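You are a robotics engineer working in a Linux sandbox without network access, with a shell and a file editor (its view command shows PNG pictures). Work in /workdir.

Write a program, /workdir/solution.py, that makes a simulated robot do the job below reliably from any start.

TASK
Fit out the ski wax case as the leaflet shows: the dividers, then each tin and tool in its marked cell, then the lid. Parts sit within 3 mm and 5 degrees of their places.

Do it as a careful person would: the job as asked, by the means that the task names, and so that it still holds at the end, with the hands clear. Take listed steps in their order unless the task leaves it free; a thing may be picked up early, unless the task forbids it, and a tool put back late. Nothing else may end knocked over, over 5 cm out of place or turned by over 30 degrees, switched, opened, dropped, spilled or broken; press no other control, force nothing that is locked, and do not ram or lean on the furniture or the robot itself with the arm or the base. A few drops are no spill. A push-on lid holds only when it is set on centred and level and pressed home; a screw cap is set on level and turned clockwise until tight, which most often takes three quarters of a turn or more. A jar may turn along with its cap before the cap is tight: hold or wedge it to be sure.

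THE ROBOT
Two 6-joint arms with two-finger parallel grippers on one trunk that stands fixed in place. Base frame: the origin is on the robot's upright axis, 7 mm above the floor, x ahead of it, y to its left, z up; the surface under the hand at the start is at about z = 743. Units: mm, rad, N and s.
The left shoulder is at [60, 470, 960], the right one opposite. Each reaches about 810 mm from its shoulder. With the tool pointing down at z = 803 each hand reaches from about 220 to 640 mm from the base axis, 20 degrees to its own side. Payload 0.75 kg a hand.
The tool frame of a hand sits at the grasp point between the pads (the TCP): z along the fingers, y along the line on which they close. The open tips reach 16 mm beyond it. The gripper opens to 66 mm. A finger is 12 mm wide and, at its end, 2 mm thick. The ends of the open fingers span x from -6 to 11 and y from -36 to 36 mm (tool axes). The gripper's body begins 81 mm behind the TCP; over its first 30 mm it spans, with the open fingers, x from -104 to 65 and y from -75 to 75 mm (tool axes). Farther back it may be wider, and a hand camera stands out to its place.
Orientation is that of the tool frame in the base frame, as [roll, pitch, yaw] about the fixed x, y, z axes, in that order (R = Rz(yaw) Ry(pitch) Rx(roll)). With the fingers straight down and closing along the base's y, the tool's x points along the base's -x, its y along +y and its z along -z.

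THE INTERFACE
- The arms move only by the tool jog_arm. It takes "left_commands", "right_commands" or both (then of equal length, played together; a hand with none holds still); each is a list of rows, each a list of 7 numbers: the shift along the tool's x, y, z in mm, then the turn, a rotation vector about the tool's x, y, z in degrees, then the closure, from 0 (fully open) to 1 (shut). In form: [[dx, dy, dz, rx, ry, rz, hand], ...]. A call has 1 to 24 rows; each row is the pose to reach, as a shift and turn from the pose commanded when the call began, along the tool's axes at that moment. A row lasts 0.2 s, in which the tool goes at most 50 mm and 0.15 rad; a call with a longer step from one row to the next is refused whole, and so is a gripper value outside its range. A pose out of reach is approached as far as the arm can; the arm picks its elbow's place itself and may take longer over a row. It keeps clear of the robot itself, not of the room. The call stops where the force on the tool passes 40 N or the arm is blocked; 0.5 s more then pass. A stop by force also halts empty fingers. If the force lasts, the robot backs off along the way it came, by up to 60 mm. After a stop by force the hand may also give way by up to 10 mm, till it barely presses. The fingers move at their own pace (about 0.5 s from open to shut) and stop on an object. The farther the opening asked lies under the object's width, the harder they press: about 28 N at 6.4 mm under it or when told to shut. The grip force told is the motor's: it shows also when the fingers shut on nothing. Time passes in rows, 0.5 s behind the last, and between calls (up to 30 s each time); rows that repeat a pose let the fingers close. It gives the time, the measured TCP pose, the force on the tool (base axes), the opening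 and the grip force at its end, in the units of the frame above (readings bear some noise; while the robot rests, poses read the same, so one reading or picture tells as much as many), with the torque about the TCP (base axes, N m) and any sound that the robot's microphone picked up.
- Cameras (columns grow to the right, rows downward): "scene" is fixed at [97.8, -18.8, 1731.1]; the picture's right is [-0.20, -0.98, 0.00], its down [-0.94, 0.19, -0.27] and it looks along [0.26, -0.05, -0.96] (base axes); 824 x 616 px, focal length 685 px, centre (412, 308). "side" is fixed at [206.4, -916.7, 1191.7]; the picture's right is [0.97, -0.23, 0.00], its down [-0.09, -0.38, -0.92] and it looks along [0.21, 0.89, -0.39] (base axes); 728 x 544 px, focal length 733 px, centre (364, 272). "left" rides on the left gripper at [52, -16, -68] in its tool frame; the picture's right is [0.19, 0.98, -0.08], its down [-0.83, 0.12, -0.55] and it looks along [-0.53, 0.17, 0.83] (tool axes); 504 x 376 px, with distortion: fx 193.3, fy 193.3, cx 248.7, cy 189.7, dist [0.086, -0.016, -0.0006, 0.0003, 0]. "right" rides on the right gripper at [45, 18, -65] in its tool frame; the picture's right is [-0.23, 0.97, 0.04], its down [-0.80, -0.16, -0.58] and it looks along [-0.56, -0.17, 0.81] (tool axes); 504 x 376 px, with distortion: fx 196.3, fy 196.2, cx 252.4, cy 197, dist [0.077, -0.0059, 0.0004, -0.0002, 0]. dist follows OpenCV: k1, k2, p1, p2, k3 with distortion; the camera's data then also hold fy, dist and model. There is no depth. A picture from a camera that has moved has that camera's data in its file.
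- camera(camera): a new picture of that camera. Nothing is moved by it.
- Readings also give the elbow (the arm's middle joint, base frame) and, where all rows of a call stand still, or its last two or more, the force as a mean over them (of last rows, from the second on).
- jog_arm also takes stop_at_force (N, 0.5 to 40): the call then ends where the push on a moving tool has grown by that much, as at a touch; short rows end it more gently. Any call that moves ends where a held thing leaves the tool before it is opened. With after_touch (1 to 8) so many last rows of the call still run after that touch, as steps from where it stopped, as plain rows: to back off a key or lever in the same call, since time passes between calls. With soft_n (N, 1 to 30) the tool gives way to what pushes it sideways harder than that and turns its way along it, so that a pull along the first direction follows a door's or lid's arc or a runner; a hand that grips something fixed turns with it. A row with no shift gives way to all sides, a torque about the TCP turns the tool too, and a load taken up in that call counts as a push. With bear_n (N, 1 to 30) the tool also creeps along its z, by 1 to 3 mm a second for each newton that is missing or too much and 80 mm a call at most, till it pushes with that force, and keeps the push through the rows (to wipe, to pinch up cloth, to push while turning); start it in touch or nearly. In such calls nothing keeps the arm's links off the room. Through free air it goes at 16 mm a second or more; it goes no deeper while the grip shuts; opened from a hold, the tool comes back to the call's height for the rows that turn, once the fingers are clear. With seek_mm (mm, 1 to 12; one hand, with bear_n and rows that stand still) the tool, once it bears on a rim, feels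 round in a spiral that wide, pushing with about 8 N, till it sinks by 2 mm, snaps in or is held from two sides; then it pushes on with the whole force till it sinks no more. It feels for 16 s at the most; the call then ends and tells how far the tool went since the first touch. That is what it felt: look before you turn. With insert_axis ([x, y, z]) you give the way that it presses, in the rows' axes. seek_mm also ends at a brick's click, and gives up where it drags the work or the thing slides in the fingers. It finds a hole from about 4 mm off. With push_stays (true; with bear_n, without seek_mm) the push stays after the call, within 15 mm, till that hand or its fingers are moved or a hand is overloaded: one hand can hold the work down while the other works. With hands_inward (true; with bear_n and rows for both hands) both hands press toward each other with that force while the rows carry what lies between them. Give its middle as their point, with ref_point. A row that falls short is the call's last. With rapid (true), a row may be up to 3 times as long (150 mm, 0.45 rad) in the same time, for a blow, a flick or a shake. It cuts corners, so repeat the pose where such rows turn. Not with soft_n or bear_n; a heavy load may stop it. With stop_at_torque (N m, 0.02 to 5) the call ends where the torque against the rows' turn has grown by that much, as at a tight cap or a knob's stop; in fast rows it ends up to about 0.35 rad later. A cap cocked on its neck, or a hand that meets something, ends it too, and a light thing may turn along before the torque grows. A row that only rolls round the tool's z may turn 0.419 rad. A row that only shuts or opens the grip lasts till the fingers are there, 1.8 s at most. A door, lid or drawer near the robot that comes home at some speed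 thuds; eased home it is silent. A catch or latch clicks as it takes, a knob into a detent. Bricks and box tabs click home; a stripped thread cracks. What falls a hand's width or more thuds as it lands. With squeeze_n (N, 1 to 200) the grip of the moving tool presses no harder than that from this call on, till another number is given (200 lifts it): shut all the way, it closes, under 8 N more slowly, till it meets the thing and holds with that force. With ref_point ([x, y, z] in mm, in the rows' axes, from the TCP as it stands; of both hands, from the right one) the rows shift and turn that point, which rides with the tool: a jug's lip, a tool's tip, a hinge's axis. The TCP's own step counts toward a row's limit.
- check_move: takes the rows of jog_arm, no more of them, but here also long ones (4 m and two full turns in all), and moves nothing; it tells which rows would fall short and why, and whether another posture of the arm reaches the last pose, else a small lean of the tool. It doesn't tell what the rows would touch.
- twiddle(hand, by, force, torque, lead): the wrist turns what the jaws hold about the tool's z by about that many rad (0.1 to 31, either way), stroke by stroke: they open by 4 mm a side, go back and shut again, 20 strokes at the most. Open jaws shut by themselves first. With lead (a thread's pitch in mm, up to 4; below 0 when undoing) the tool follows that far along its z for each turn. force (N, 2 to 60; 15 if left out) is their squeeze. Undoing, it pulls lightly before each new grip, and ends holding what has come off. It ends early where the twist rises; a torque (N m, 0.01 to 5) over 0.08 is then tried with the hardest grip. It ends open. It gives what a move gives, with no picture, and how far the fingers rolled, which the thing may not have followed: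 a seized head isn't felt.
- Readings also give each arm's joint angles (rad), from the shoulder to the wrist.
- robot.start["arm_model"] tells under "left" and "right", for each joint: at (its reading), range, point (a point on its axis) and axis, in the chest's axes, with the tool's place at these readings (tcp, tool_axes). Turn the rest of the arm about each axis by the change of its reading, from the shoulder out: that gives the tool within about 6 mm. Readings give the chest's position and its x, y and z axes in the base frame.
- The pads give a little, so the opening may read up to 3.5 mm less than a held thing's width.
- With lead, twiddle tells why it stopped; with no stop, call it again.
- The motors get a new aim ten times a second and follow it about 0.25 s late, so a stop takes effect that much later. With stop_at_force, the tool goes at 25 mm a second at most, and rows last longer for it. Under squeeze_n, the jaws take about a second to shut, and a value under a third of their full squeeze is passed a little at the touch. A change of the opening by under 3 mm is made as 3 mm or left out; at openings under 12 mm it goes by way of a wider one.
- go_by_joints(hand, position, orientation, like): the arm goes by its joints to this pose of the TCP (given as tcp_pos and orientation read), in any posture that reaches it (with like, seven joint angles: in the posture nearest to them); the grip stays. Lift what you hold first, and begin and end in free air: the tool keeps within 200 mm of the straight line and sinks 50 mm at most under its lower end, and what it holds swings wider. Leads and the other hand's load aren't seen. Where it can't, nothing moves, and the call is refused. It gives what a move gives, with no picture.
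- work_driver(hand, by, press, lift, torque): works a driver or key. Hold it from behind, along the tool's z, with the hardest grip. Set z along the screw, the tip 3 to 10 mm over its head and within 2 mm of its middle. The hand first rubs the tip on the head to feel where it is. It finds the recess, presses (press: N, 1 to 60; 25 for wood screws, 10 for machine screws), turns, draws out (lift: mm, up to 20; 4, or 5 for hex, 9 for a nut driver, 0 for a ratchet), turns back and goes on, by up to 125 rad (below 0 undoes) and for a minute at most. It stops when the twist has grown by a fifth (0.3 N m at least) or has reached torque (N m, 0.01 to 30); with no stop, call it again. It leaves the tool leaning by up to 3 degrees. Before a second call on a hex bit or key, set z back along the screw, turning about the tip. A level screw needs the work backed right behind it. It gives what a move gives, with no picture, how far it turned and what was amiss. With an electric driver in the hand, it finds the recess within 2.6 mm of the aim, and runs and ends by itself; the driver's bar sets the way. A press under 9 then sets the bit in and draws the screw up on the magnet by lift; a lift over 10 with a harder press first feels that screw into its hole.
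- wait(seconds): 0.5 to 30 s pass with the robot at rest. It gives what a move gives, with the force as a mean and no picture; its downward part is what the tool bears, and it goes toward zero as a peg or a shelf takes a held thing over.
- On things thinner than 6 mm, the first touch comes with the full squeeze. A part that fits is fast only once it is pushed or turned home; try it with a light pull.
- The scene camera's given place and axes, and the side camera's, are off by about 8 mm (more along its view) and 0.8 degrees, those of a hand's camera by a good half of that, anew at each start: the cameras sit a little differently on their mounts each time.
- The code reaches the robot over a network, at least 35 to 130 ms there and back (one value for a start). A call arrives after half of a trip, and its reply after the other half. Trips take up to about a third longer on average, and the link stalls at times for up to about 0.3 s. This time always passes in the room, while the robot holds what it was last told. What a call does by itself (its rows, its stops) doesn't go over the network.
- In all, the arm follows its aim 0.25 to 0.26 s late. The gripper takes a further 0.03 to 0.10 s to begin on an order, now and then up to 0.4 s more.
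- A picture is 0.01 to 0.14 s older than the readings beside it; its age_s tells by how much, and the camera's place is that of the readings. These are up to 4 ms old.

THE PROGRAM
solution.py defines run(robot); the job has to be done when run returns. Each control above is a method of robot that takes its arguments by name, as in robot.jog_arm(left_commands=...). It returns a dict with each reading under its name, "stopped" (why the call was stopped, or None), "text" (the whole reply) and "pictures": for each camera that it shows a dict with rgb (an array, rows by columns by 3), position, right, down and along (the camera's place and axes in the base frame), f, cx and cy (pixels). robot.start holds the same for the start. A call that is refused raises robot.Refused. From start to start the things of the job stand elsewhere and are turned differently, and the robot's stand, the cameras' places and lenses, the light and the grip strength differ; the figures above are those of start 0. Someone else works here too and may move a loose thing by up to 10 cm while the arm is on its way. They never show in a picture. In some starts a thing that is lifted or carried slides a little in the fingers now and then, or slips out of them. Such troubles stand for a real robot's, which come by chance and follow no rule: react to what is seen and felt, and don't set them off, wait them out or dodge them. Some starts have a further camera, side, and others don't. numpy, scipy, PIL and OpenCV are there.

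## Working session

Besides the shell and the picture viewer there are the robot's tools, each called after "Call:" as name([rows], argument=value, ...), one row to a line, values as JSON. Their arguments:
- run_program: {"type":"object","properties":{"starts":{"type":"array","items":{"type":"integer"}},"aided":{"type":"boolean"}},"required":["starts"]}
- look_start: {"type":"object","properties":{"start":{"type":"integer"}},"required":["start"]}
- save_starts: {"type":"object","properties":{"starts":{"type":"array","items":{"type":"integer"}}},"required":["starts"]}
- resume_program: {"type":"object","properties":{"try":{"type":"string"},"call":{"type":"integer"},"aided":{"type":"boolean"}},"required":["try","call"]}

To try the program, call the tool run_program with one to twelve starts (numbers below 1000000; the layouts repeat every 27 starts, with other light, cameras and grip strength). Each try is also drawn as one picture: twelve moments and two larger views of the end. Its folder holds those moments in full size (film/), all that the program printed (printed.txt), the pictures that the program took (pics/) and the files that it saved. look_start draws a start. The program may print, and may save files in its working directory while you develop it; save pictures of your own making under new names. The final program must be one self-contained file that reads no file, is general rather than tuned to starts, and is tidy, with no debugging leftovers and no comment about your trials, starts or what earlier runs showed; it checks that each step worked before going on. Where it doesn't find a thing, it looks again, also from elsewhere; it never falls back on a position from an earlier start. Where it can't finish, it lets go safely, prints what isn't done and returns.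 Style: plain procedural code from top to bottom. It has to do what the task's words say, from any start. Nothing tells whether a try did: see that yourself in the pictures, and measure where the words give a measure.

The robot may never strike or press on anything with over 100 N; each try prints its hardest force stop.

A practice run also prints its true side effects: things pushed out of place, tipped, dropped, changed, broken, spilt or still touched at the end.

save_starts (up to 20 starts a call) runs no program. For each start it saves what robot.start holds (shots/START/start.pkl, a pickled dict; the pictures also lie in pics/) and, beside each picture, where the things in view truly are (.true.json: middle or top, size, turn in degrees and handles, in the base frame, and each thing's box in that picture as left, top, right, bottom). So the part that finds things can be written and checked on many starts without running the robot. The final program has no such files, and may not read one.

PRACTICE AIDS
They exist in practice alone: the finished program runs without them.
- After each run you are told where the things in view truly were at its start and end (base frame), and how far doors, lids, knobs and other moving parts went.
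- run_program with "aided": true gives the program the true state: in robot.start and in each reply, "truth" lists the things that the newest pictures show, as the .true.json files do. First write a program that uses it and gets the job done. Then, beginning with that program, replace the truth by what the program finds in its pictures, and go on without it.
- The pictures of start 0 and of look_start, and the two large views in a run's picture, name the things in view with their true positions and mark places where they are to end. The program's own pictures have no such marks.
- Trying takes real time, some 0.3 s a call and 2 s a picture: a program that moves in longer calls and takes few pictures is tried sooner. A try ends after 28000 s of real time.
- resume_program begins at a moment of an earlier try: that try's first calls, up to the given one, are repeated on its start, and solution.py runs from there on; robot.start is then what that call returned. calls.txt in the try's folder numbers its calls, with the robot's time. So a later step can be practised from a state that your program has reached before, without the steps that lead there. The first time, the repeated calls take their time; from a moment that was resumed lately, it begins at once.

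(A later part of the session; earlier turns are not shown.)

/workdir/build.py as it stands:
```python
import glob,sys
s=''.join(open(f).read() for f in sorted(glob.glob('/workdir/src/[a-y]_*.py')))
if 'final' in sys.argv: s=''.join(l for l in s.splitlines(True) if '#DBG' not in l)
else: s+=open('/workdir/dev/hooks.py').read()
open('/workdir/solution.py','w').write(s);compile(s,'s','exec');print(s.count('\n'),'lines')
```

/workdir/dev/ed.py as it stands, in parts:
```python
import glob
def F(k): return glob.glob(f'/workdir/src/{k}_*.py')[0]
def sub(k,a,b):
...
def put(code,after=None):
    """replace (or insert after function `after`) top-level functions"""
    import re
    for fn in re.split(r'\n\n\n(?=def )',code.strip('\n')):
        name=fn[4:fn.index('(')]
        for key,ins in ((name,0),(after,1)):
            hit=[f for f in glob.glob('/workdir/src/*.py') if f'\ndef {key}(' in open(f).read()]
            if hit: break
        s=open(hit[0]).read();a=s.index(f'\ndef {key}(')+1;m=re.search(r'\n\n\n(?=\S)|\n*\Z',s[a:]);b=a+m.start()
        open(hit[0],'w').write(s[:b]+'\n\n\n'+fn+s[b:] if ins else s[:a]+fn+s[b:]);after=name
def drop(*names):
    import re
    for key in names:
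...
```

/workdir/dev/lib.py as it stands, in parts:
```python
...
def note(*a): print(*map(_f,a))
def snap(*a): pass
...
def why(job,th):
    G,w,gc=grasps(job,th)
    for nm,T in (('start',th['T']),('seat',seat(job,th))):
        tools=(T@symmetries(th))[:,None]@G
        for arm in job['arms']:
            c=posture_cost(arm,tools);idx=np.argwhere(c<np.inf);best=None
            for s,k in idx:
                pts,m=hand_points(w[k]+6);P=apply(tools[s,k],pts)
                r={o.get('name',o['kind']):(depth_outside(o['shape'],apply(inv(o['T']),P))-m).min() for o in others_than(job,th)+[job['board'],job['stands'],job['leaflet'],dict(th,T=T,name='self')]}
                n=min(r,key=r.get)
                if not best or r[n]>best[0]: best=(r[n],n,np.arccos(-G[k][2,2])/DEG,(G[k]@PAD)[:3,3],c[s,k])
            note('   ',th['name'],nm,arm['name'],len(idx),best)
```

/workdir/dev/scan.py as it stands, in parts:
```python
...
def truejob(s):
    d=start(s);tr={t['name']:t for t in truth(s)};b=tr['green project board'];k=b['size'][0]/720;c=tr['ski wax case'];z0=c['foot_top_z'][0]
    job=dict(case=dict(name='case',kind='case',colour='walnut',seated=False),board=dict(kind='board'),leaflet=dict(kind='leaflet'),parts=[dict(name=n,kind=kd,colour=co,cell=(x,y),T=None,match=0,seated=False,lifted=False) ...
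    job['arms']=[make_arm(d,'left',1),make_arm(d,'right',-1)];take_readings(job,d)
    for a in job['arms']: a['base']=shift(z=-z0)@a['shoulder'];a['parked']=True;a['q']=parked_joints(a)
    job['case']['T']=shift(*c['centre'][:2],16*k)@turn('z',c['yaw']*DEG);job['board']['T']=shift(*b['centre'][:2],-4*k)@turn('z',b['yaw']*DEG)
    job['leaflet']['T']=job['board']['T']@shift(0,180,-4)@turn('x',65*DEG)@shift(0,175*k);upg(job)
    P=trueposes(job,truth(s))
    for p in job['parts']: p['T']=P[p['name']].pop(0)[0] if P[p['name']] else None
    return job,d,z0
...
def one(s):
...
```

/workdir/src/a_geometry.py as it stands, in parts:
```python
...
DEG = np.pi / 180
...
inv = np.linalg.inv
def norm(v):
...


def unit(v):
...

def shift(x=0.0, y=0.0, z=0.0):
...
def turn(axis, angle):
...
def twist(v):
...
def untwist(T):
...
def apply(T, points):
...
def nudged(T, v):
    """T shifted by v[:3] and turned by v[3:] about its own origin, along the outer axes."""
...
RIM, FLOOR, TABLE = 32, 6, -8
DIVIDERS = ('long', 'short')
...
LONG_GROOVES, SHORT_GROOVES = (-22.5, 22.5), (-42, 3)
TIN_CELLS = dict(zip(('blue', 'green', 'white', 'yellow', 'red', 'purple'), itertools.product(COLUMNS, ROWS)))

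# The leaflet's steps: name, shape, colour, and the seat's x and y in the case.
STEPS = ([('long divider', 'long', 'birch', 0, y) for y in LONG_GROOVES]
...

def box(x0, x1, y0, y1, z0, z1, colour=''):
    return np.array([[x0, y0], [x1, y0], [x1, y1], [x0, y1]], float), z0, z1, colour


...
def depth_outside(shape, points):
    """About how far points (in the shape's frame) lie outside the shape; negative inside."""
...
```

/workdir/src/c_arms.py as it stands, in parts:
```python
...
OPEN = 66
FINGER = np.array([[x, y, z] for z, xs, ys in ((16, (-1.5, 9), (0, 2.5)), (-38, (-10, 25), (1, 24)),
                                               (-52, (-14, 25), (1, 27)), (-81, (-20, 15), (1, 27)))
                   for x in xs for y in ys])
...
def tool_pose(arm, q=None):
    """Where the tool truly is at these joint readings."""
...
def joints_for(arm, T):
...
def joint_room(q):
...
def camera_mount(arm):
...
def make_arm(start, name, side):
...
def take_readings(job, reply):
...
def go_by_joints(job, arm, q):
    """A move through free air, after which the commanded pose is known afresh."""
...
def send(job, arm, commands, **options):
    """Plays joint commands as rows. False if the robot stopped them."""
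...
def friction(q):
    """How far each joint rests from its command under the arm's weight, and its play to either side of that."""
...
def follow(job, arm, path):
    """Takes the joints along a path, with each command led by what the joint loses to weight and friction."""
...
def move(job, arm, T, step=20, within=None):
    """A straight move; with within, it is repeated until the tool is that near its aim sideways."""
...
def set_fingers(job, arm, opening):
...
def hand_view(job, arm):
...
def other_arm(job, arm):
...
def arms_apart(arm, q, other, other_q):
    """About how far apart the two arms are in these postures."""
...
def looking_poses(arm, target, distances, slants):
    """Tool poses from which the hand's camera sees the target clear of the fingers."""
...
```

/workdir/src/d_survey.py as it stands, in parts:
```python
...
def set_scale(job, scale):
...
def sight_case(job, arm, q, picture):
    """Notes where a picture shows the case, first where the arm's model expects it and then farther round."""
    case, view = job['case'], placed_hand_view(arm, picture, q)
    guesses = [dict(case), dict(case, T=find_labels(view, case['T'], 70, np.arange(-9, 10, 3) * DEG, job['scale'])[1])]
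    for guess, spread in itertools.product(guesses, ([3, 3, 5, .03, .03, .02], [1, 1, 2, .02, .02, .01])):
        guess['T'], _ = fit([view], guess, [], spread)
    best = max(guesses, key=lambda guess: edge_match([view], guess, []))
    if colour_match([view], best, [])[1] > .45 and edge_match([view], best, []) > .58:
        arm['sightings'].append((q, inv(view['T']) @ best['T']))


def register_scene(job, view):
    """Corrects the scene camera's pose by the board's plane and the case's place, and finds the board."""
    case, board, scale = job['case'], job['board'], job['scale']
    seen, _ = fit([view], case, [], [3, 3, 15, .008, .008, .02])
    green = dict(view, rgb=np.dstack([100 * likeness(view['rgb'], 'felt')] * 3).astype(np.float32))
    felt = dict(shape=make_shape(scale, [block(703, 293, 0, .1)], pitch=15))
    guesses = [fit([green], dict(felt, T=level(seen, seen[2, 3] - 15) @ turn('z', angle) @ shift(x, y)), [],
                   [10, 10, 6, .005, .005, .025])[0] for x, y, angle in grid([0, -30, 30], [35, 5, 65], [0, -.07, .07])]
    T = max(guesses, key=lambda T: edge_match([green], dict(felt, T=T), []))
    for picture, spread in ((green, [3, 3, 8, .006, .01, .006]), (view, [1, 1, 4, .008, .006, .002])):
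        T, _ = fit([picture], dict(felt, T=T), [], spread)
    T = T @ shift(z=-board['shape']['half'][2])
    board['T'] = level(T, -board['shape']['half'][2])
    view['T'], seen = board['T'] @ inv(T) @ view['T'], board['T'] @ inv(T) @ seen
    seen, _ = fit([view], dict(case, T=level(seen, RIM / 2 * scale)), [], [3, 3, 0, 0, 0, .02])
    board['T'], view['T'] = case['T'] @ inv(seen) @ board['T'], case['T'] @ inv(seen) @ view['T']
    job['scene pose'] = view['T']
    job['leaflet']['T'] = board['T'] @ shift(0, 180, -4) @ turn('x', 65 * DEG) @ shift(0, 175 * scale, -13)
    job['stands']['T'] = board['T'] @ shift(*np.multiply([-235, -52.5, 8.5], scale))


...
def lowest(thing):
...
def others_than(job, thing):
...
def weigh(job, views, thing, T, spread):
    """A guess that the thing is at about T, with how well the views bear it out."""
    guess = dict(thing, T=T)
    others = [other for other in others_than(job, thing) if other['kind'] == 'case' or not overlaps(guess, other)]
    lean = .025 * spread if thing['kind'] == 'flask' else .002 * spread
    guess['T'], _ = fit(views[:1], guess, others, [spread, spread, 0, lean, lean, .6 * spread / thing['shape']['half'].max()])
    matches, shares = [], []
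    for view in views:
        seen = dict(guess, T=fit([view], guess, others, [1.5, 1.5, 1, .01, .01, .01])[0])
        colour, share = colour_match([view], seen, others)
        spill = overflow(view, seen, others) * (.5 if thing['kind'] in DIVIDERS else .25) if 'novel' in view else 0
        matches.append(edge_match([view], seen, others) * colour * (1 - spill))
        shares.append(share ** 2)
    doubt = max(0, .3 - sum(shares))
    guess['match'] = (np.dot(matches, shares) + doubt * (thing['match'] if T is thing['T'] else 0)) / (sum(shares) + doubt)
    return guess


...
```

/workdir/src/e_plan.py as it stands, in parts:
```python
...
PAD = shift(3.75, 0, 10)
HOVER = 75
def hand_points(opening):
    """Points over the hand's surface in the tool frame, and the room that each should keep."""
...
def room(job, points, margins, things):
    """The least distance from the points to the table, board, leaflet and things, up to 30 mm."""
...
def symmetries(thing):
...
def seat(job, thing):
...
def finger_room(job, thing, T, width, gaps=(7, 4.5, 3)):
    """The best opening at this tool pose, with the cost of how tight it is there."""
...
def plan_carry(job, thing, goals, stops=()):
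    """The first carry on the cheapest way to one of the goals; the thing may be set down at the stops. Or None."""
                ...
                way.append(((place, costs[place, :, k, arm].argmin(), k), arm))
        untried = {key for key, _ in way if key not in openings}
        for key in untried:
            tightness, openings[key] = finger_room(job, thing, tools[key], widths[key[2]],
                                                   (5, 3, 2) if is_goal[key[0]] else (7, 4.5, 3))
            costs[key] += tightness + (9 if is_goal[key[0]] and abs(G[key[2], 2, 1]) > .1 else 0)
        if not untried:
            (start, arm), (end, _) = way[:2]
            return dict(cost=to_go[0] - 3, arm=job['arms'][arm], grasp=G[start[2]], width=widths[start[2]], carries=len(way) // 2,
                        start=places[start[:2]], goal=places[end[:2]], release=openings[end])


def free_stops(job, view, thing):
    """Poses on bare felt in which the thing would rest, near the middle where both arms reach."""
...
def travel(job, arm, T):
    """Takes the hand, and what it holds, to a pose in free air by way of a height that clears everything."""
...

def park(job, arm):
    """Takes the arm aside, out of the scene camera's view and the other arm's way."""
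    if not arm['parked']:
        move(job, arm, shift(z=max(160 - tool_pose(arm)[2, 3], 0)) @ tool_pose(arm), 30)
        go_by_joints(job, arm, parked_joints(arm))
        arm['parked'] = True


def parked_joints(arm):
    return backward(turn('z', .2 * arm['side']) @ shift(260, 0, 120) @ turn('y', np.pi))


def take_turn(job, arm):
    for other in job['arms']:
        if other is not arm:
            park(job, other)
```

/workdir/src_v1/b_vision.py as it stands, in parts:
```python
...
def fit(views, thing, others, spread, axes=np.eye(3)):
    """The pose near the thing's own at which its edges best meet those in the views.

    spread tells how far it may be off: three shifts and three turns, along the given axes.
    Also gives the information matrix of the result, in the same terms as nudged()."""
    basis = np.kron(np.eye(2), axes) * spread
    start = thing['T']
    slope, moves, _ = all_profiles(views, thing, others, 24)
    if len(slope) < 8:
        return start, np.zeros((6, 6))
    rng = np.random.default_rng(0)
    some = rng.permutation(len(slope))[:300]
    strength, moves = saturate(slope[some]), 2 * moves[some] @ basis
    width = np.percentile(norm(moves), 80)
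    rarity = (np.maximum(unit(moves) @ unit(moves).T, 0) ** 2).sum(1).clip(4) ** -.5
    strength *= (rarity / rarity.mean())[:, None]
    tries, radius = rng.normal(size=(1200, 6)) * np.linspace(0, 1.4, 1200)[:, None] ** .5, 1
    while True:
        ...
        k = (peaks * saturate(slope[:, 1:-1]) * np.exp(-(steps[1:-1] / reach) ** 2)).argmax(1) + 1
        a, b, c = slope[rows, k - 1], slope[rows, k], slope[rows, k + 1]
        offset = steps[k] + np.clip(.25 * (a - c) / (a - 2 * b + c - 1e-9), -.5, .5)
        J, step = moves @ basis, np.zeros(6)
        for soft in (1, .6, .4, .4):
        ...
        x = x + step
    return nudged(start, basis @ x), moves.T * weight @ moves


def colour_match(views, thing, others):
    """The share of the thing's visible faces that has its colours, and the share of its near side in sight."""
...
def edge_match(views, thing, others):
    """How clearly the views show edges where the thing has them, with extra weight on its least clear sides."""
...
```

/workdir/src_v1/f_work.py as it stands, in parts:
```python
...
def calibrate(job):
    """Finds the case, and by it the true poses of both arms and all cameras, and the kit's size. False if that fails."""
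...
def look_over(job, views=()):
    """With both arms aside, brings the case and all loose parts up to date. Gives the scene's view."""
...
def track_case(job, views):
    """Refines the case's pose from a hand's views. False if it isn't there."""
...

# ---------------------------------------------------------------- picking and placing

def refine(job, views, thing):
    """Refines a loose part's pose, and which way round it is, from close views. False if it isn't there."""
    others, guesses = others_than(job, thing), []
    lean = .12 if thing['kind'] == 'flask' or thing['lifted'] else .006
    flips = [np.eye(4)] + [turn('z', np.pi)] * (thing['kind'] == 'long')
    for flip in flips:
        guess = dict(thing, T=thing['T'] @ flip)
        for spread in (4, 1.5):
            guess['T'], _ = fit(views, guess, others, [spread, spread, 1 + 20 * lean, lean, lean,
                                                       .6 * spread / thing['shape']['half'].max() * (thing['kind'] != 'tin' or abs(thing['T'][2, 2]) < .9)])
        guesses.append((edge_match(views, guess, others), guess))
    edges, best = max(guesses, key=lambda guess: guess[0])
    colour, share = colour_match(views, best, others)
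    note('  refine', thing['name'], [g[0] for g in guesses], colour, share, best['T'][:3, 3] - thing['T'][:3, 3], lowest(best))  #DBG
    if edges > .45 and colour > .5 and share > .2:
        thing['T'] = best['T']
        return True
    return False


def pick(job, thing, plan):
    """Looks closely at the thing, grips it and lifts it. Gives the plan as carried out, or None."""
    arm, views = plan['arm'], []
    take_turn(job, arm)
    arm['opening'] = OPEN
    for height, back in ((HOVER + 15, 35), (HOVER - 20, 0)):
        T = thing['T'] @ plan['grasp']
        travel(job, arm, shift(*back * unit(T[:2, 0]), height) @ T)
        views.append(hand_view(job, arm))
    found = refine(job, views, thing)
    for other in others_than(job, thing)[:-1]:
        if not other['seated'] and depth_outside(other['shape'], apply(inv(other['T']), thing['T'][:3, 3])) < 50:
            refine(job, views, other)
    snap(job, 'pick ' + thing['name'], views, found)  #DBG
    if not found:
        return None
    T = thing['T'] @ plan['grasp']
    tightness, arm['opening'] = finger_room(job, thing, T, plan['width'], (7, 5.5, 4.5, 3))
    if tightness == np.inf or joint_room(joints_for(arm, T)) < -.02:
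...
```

```bash
cd /workdir/dev && python - <<'E'
from ed import *
s=open(F('a')).read();a=s.index("# The leaflet's steps");b=s.index("\n\ndef box(")
s=s[:a]+'''# The parts: the leaflet's step, name, shape, colour, and the seat's x and y in the case.
PARTS = ([(2, 'long divider', 'long', 'birch', (0, y)) for y in LONG_GROOVES]
         + [(3, 'short divider', 'short', 'cherry', (x, 0)) for x in SHORT_GROOVES]
         + [(4, colour + ' tin', 'tin', colour, TIN_CELLS[colour]) for colour in ('white', 'green', 'blue')]
         + [(5, colour + ' tin', 'tin', colour, TIN_CELLS[colour]) for colour in ('purple', 'red', 'yellow')]
         + [(6, 'cork', 'cork', 'cork', (45, 45)), (6, 'brush', 'brush', 'black', (45, -45)),
            (7, 'flask', 'flask', 'orange', (45, 0)), (8, 'lid', 'lid', 'leather', (0, 0))])
'''+s[b:]
open(F('a'),'w').write(s)
sub('e',"return dict(cost=to_go[0] - 3, arm","return dict(thing=thing, cost=to_go[0] - 3, arm")
put('''
def park(job, arm):
    """Takes the arm aside, out of the scene camera's view and the other arm's way."""
    if not arm['parked']:
        travel(job, arm, tool_pose(arm, parked_joints(arm)))
        arm['parked'] = go_by_joints(job, arm, parked_joints(arm))


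def park_both(job):
    for arm in sorted(job['arms'], key=lambda arm: arm is job['worker']):
        park(job, arm)


def stand_by(job, arm, goal):
    """Brings the other hand's camera to where it sees the held thing go to its goal."""
    other, thing = other_arm(job, arm), arm['held']
    target = np.r_[(goal[:2, 3] + job['case']['T'][:2, 3]) / 2, 40]
    poses = looking_poses(other, target, (180, 220, 270, 330, 400), np.array([45, 58]) * DEG)
    q, eyes = joints_for(other, poses), (poses @ camera_mount(other))[:, :3, 3] - target
    points, margins = hand_points(OPEN)
    able = (joint_room(q) > .08) & (apply(poses, points[::5])[..., 2].min(1) > 95)
    costs = (norm(eyes) / 100 + 2 * abs(poses[:, 2, 1]) + .05 * q[:, 5] ** 2
             + 3 * (thing['kind'] in DIVIDERS) * (unit(eyes) @ goal[:3, 0]) ** 2)
    working = joints_for(arm, shift(z=np.array([0, HOVER])) @ goal @ inv(arm['hold']))
    for k in sorted(np.flatnonzero(able), key=lambda k: costs[k]):
        if (all(arms_apart(other, p, arm, w) > 20 for p in np.linspace(q[k], other['q'], 8) for w in working)
                and room(job, apply(poses[k], points), margins, others_than(job, None)) > 20):
            note('  stand_by', eyes[k], costs[k])  #DBG
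            return travel(job, other, poses[k])
    return False
''')
drop('take_turn')
s=open(F('f')).read();a=s.index("# ---------------------------------------------------------------- picking")
open(F('f'),'w').write(s[:a].replace("""    for arm in job['arms']:
        park(job, arm)
    view = scene_view""","""    park_both(job)
    view = scene_view"""))
import os;os.rename(F('f'),'/workdir/src/f_ready.py')
open('/workdir/src/g_work.py','w').write('''# ---------------------------------------------------------------- picking and placing

def refine(job, views, thing):
    """Refines a loose part's pose, and which way round it is, from close views. False if the last doesn't show it."""
    others, guesses = others_than(job, thing), []
    lean = .12 if thing['kind'] == 'flask' or thing['lifted'] else .006
    spin = 0 if thing['kind'] == 'tin' and abs(thing['T'][2, 2]) > .9 else .6 / thing['shape']['half'].max()
    for flip in turn('z', [0, np.pi] if thing['kind'] == 'long' else [0]):
        guess = dict(thing, T=thing['T'] @ flip)
        for spread in (4, 1.5):
            guess['T'] = fit(views, guess, others, [spread, spread, 1.5 + 15 * lean, lean, lean, spin * spread])
        guesses.append(guess)
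    best = max(guesses, key=lambda guess: edge_match(views, guess, others))
    edges, (colour, share) = edge_match(views[-1:], best, others), colour_match(views[-1:], best, others)
    note('  refine', thing['name'], edges, colour, share, best['T'][:3, 3] - thing['T'][:3, 3], lowest(best))  #DBG
    if edges > .42 and colour > .5 and share > .1:
        thing['T'] = best['T']
        return True
    return False


def approach(job, plan):
    """Brings the open fingers round the thing, looking at it on the way. False if it isn't there or can't be reached."""
    arm, thing, views = plan['arm'], plan['thing'], []
    job['worker'], thing['T'], arm['opening'] = arm, plan['start'], OPEN
    for height, back in ((HOVER + 15, 35), (HOVER - 20, 0)):
        T = thing['T'] @ plan['grasp']
        travel(job, arm, shift(*back * unit(T[:2, 0]), height) @ T)
        views.append(hand_view(job, arm))
    found = refine(job, views, thing)
    for other in others_than(job, thing)[:-1]:
        if not other['seated'] and depth_outside(other['shape'], apply(inv(other['T']), T[:3, 3])) < 50:
            refine(job, views, other)
    snap(job, 'pick ' + thing['name'], views, found)  #DBG
    T = thing['T'] @ plan['grasp']
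    tightness, opening = finger_room(job, thing, T, plan['width'])
    if not found or tightness == np.inf or joint_room(joints_for(arm, T)) < -.03 or T[:3, 1] @ tool_pose(arm)[:3, 1] < .8:
        return False
    over = apply(thing['T'], thing['shape']['corners'])[:, 2].max() - apply(T, FINGER)[:, 2].min()
    arm['opening'] = opening
    move(job, arm, shift(z=over + 10) @ T, 6, within=2)
    views.append(hand_view(job, arm))
    found = refine(job, views, thing)
    snap(job, 'last look', views[-1:], found)  #DBG
    T = thing['T'] @ plan['grasp']
    return found and move(job, arm, T, 4, within=1.5) and norm(tool_pose(arm)[:3, 3] - T[:3, 3]) < 4


def pick(job, plan):
    """Grips the thing and lifts it. False if the hand comes up empty."""
    arm, thing = plan['arm'], plan['thing']
    if approach(job, plan):
        opening = arm['opening']
        set_fingers(job, arm, 0)
        slid = untwist(inv(tool_pose(arm)) @ thing['T'] @ plan['grasp'])
        note('  gripped', arm['width'], plan['width'], slid)  #DBG
        if -4 - 20 * abs(plan['grasp'][2, 1]) < arm['width'] - plan['width'] < 3:
            arm.update(held=thing, hold=twist(slid * [1, 0, 1, 0, 1, 0]) @ inv(plan['grasp']))
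            thing['lifted'] = True
            work_loose(job, arm)
        else:
            set_fingers(job, arm, opening)
    T = tool_pose(arm)
    move(job, arm, shift(z=HOVER + (plan['start'] @ plan['grasp'])[2, 3] - T[2, 3]) @ T, 15)
    return still_held(arm)


def work_loose(job, arm):
    """Lifts the held thing a little, twisting it to and fro where it sticks."""
    T = tool_pose(arm)
    move(job, arm, shift(z=14) @ T, 5)
    for angle in (.04, .07, .1):
        if tool_pose(arm)[2, 3] < T[2, 3] + 10 and still_held(arm):
            note('  stuck', tool_pose(arm)[2, 3] - T[2, 3], arm['force'])  #DBG
            poses = [nudged(T, [0, 0, 16, 0, 0, angle * np.sin(k * np.pi / 3)]) for k in range(1, 13)]
            follow(job, arm, joints_for(arm, np.array(poses)))


def still_held(arm):
    if arm['held'] and arm['width'] < (2.5 if arm['held']['kind'] in DIVIDERS else 8):
        note('LOST', arm['held']['name'], arm['held']['T'][:3, 3])  #DBG
        arm['held'] = None
    return arm['held'] is not None


def track_held(job, arm, views):
    """Measures how the thing lies between the pads, where it may have slid or swung."""
    thing, pad = arm['held'], tool_pose(arm) @ PAD
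    others, spin = others_than(job, thing), .02 if thing['kind'] in ('flask', 'lid') else .004

    def trial(roll, swing, spread):
        guess = dict(thing, T=pad @ turn('y', swing) @ inv(pad) @ thing['T'] @ turn('x', roll))
        guess['T'] = fit(views, guess, others, [spread, .4 + 8 * abs(roll), spread, .004 + abs(roll) / 3, spread / 50, spin], pad[:3, :3])
        return edge_match(views, guess, others) - .01 * spread, guess['T']

    skew = np.arcsin(arm['hold'][1, 2]) * np.sign(arm['hold'][1, 1])
    trials = [trial(roll, 0, spread) for roll in ([0, skew / 2, skew] if abs(skew) > .05 else [0]) for spread in (.5, 4)]
    if max(value for value, _ in trials) < .55:
        trials += [trial(0, swing, 7) for swing in (-.6, -.3, 0, .3, .6)]
    value, T = max(trials, key=lambda entry: entry[0])
    note('  held', [t[0] for t in trials], untwist(inv(pad) @ T @ inv(thing['T']) @ pad) * [1, 1, 1, 57, 57, 57], arm['width'])  #DBG
    thing['T'], arm['hold'] = T, inv(tool_pose(arm)) @ T


def watch(job, arm, thing):
    """Views from both hands, by which the case's pose is brought up to date. None if they don't show it there."""
    case, others = job['case'], others_than(job, job['case'])
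    views = [hand_view(job, one) for one in (arm, other_arm(job, arm)) if not one['parked']]
    if not track_case(job, views[-1:] if thing['kind'] == 'lid' else views[:1]):
        snap(job, 'no case', views)  #DBG
        return None
    for view in views[1:]:
        T = fit([view], case, others, [1, 1, 1, .004, .004, .004])
        note('  side', edge_match([view], dict(case, T=T), others), untwist(inv(case['T']) @ T) * [1, 1, 1, 57, 57, 57])  #DBG
        view['T'] = case['T'] @ inv(T) @ view['T']
    return views


def height_over(thing, goal):
    """How far the thing's highest-standing corner is above its place."""
    return apply(thing['T'] - goal, thing['shape']['corners'])[:, 2].max()


def sink(job, arm, goal, height, sway=0.0, step=2.5):
    """Lowers the held thing steadily to a height over the goal, swaying it so that it finds its way."""
    start = arm['held']['T'][2, 3] - goal[2, 3]
    k = np.arange(24 if sway else min(int(abs(start - height) / step) + 2, 24))
    path = goal @ shift(sway * np.sin(.82 * k), sway * np.sin(.55 * k), np.linspace(start, height, len(k) + 1)[1:])
    follow(job, arm, joints_for(arm, path @ inv(arm['hold'])))
    return still_held(arm)


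def let_go(job, arm, opening):
    arm['held'] = None
    send(job, arm, [arm['q'] + friction(arm['q'])[0]])
    set_fingers(job, arm, max(opening, arm['width'] + 5))
    T = tool_pose(arm)
    move(job, arm, shift(z=25) @ T, 5)
    move(job, arm, shift(z=HOVER) @ T, 20)
    set_fingers(job, arm, OPEN)


def insert(job, arm, cell):
    """Lowers the held thing into its place stage by stage, backing up and swaying it where it catches."""
    thing, depth = arm['held'], (RIM - FLOOR) * job['scale']
    stages = [HOVER - 10, depth - 8, -8] if thing['kind'] == 'lid' else [depth + 9, depth - 6, depth - 18, -3]
    close_fit, sway = thing['kind'] in DIVIDERS + ('lid',), 0
    while stages and sway < 3:
        if not sink(job, arm, job['case']['T'] @ cell, stages[0], sway, 1 if close_fit else 2.5):
            return False
        if thing['kind'] != 'lid' or stages[0] > depth:
            views = watch(job, arm, thing)
            if not views:
                return False
            track_held(job, arm, views)
            snap(job, 'insert ' + thing['name'], views, stages[0], sway)  #DBG
        goal = job['case']['T'] @ cell
        height = height_over(thing, goal)
        note('  stage', stages[0], height, untwist(inv(goal) @ thing['T']) * [1, 1, 1, 57, 57, 57], arm['force'])  #DBG
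        if stages[0] > depth or height < max(stages[0] + 4, 2):
            stages, sway = stages[1:], 0
        else:
            sway += .5
            sink(job, arm, goal, height + 4)
    return not stages


def check_seat(job, views, thing):
    """Marks the thing as seated if the views show it in its place."""
    others = others_than(job, thing)
    place = min(seat(job, thing) @ symmetries(thing), key=lambda T: norm(untwist(inv(T) @ thing['T'])[3:]))
    play = .5 if thing['kind'] in DIVIDERS else 1.2
    home = dict(thing, T=fit(views, dict(thing, T=place), others, [play, play, .4, .004, .004, play / 80]))
    loose = dict(thing, T=fit(views, thing, others, [3, 3, 4, .06, .06, .03]))
    values = [edge_match(views, guess, others) for guess in (home, loose)]
    off = untwist(inv(place) @ loose['T'])
    thing['seated'] = (colour_match(views, home, others)[0] > .6 and values[0] > .4
                       and (values[0] > values[1] - .1 or norm(off[:3]) < 2.8 and norm(off[3:5]) < 4 * DEG))
    thing['T'] = (home if thing['seated'] else loose)['T']
    snap(job, 'placed ' + thing['name'], views, thing['seated'], values, off * [1, 1, 1, 57, 57, 57])  #DBG


def put_in(job, plan):
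    """Takes the held thing to its seat and lets it go there."""
    arm, thing, cell = plan['arm'], plan['thing'], inv(job['case']['T']) @ plan['goal']
    travel(job, arm, shift(z=HOVER - 20 * (thing['kind'] in DIVIDERS)) @ plan['goal'] @ inv(arm['hold']))
    if not still_held(arm):
        return
    stand_by(job, arm, plan['goal'])
    views = watch(job, arm, thing)
    if views:
        track_held(job, arm, views)
        snap(job, 'hover ' + thing['name'], views)  #DBG
        if insert(job, arm, cell):
            let_go(job, arm, plan['release'])
            views = [hand_view(job, one) for one in job['arms']] if thing['kind'] == 'lid' else watch(job, arm, thing)
            if views:
                check_seat(job, views, thing)
    if still_held(arm):
        raise Stuck


def put_down(job, plan):
    arm = plan['arm']
    travel(job, arm, shift(z=HOVER) @ plan['goal'] @ inv(arm['hold']))
    if still_held(arm):
        track_held(job, arm, [hand_view(job, arm)])
        if sink(job, arm, plan['goal'], 8, step=10):
            sink(job, arm, plan['goal'], -3)
        let_go(job, arm, plan['release'])


class Stuck(Exception):
    pass


def choose_carry(job, view, things):
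    """The next carry for any of the things: straight to its seat if that is easy, else by way of a free spot."""
    plans = []
    for thing in things:
        plans.append(plan_carry(job, thing, [seat(job, thing)]))
        if plans[-1] and plans[-1]['cost'] < 6:
            return plans[-1]
    plans += [plan_carry(job, thing, [seat(job, thing)], free_stops(job, view, thing)) for thing in things]
    return min(filter(None, plans), key=lambda plan: plan['cost'], default=None)


def fit_out(job):
    for step in sorted({thing['step'] for thing in job['parts']}):
        for _ in range(8):
            due = [thing for thing in job['parts'] if thing['step'] == step and not thing['seated']]
            if not due:
                break
            view = look_over(job)
            plan = choose_carry(job, view, [thing for thing in due if thing['T'] is not None])
            note('PLAN', plan and [plan['thing']['name'], plan['arm']['name'], plan['cost'], plan['carries'], plan['release'], np.arccos(-plan['grasp'][2, 2]) / DEG, (plan['grasp'] @ PAD)[:3, 3]])  #DBG
            if not plan:
                return
            if pick(job, plan):
                (put_in if plan['carries'] == 1 else put_down)(job, plan)
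        else:
            return


def new_job(robot):
    start = robot.start
    job = dict(robot=robot, arms=[make_arm(start, 'left', 1), make_arm(start, 'right', -1)], worker=None,
               case=dict(name='case', kind='case', colour='walnut', seated=False),
               **{kind: dict(kind=kind) for kind in ('board', 'stands', 'leaflet')},
               parts=[dict(zip(('step', 'name', 'kind', 'colour', 'cell'), part), T=None, match=0, seated=False, lifted=False)
                      for part in PARTS])
    set_scale(job, .96)
    take_readings(job, start)
    return job


def run(robot):
    job = new_job(robot)
    for arm in job['arms']:
        arm['parked'] = go_by_joints(job, arm, parked_joints(arm))
    try:
        if calibrate(job) or calibrate(job):
            fit_out(job)
        park_both(job)
    except Stuck:
        pass
    print('not done:', [thing['name'] for thing in job['parts'] if not thing['seated']][:1])
''')
# fit() now returns the pose only
import re,glob
for f in glob.glob('/workdir/src/*.py')+['lib.py','ev1.py','ev2.py','prep.py']:
    s=open(f).read();s2=s.replace(", _ = fit("," = fit(").replace(",_=fit(","=fit(")
    open(f,'w').write(s2)
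sub('b',"""along the given axes.
    Also gives the information matrix of the result, in the same terms as nudged().\"\"\"""","along the given axes.\"\"\"")
sub('b',"return start, np.zeros((6, 6))","return start")
sub('b',"return nudged(start, basis @ x), moves.T * weight @ moves","return nudged(start, basis @ x)")
sub('d',".005, .005, .025])[0] for",".005, .005, .025]) for")
sub('d',"[1.5, 1.5, 1, .01, .01, .01])[0])","[1.5, 1.5, 1, .01, .01, .01]))")
sub('f',"""        park(job, arm)
        if len(arm['sightings']) < 6:""","""        move(job, arm, shift(z=max(160 - tool_pose(arm)[2, 3], 0)) @ tool_pose(arm), 30)
        arm['parked'] = go_by_joints(job, arm, parked_joints(arm))
        if len(arm['sightings']) < 6:""")
E
grep -n 'fit(.*)\[0\]' ../src/*.py; sed -i "s/parts=\[dict(name=n,kind=kd,colour=co,cell=(x,y),T=None,match=0,seated=False,lifted=False) for n,kd,co,x,y in STEPS\]/parts=[dict(step=st,name=n,kind=kd,colour=co,cell=ce,T=None,match=0,seated=False,lifted=False) for st,n,kd,co,ce in PARTS]/" scan.py
cat > t2.py <<'E'
import scan,lib
from scan import *
lib.travel=lambda *a:True
out=[]
lib.note=lambda t,e,c:out.append('%d/%.1f'%(norm(e),c))
for s in (0,8,17,25,13):
    job,d,z0=truejob(s);out.clear();t0=time.time()
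    for th in job['parts']:
        p=plan_carry(job,th,[seat(job,th)])
        if p:
            a=p['arm'];a.update(held=th,hold=inv(p['grasp']));th['T']=shift(z=75)@p['goal']
            if not stand_by(job,a,p['goal']): out.append('NONE')
        th['T']=seat(job,th);th['seated']=True
    print(s,*out,round(time.time()-t0))
E
python t2.py; cd ..; python build.py
```

```text
0 400/4.4 400/4.4 270/2.8 219/2.3 219/2.4 180/2.0 220/2.4 220/2.2 270/2.7 220/2.4 329/3.3 270/2.8 270/2.8 270/2.8 3
8 270/3.2 270/3.1 270/2.8 219/2.3 270/2.8 180/2.0 329/3.4 270/2.8 219/2.3 219/2.3 330/3.3 219/2.2 270/2.8 4
17 270/2.9 220/2.5 270/2.8 270/2.8 219/2.3 219/2.3 270/2.8 270/2.7 270/2.7 270/2.7 219/2.3 219/2.3 270/2.7 3
25 270/2.8 180/1.9 180/1.9 219/2.3 180/1.9 219/2.3 270/2.7 180/1.8 270/2.7 329/3.3 4
13 270/2.9 220/2.6 270/2.8 270/2.8 219/2.3 270/2.8 270/2.7 270/2.7 270/2.7 270/2.7 220/2.3 270/2.7 269/2.8 3
1467 lines
```

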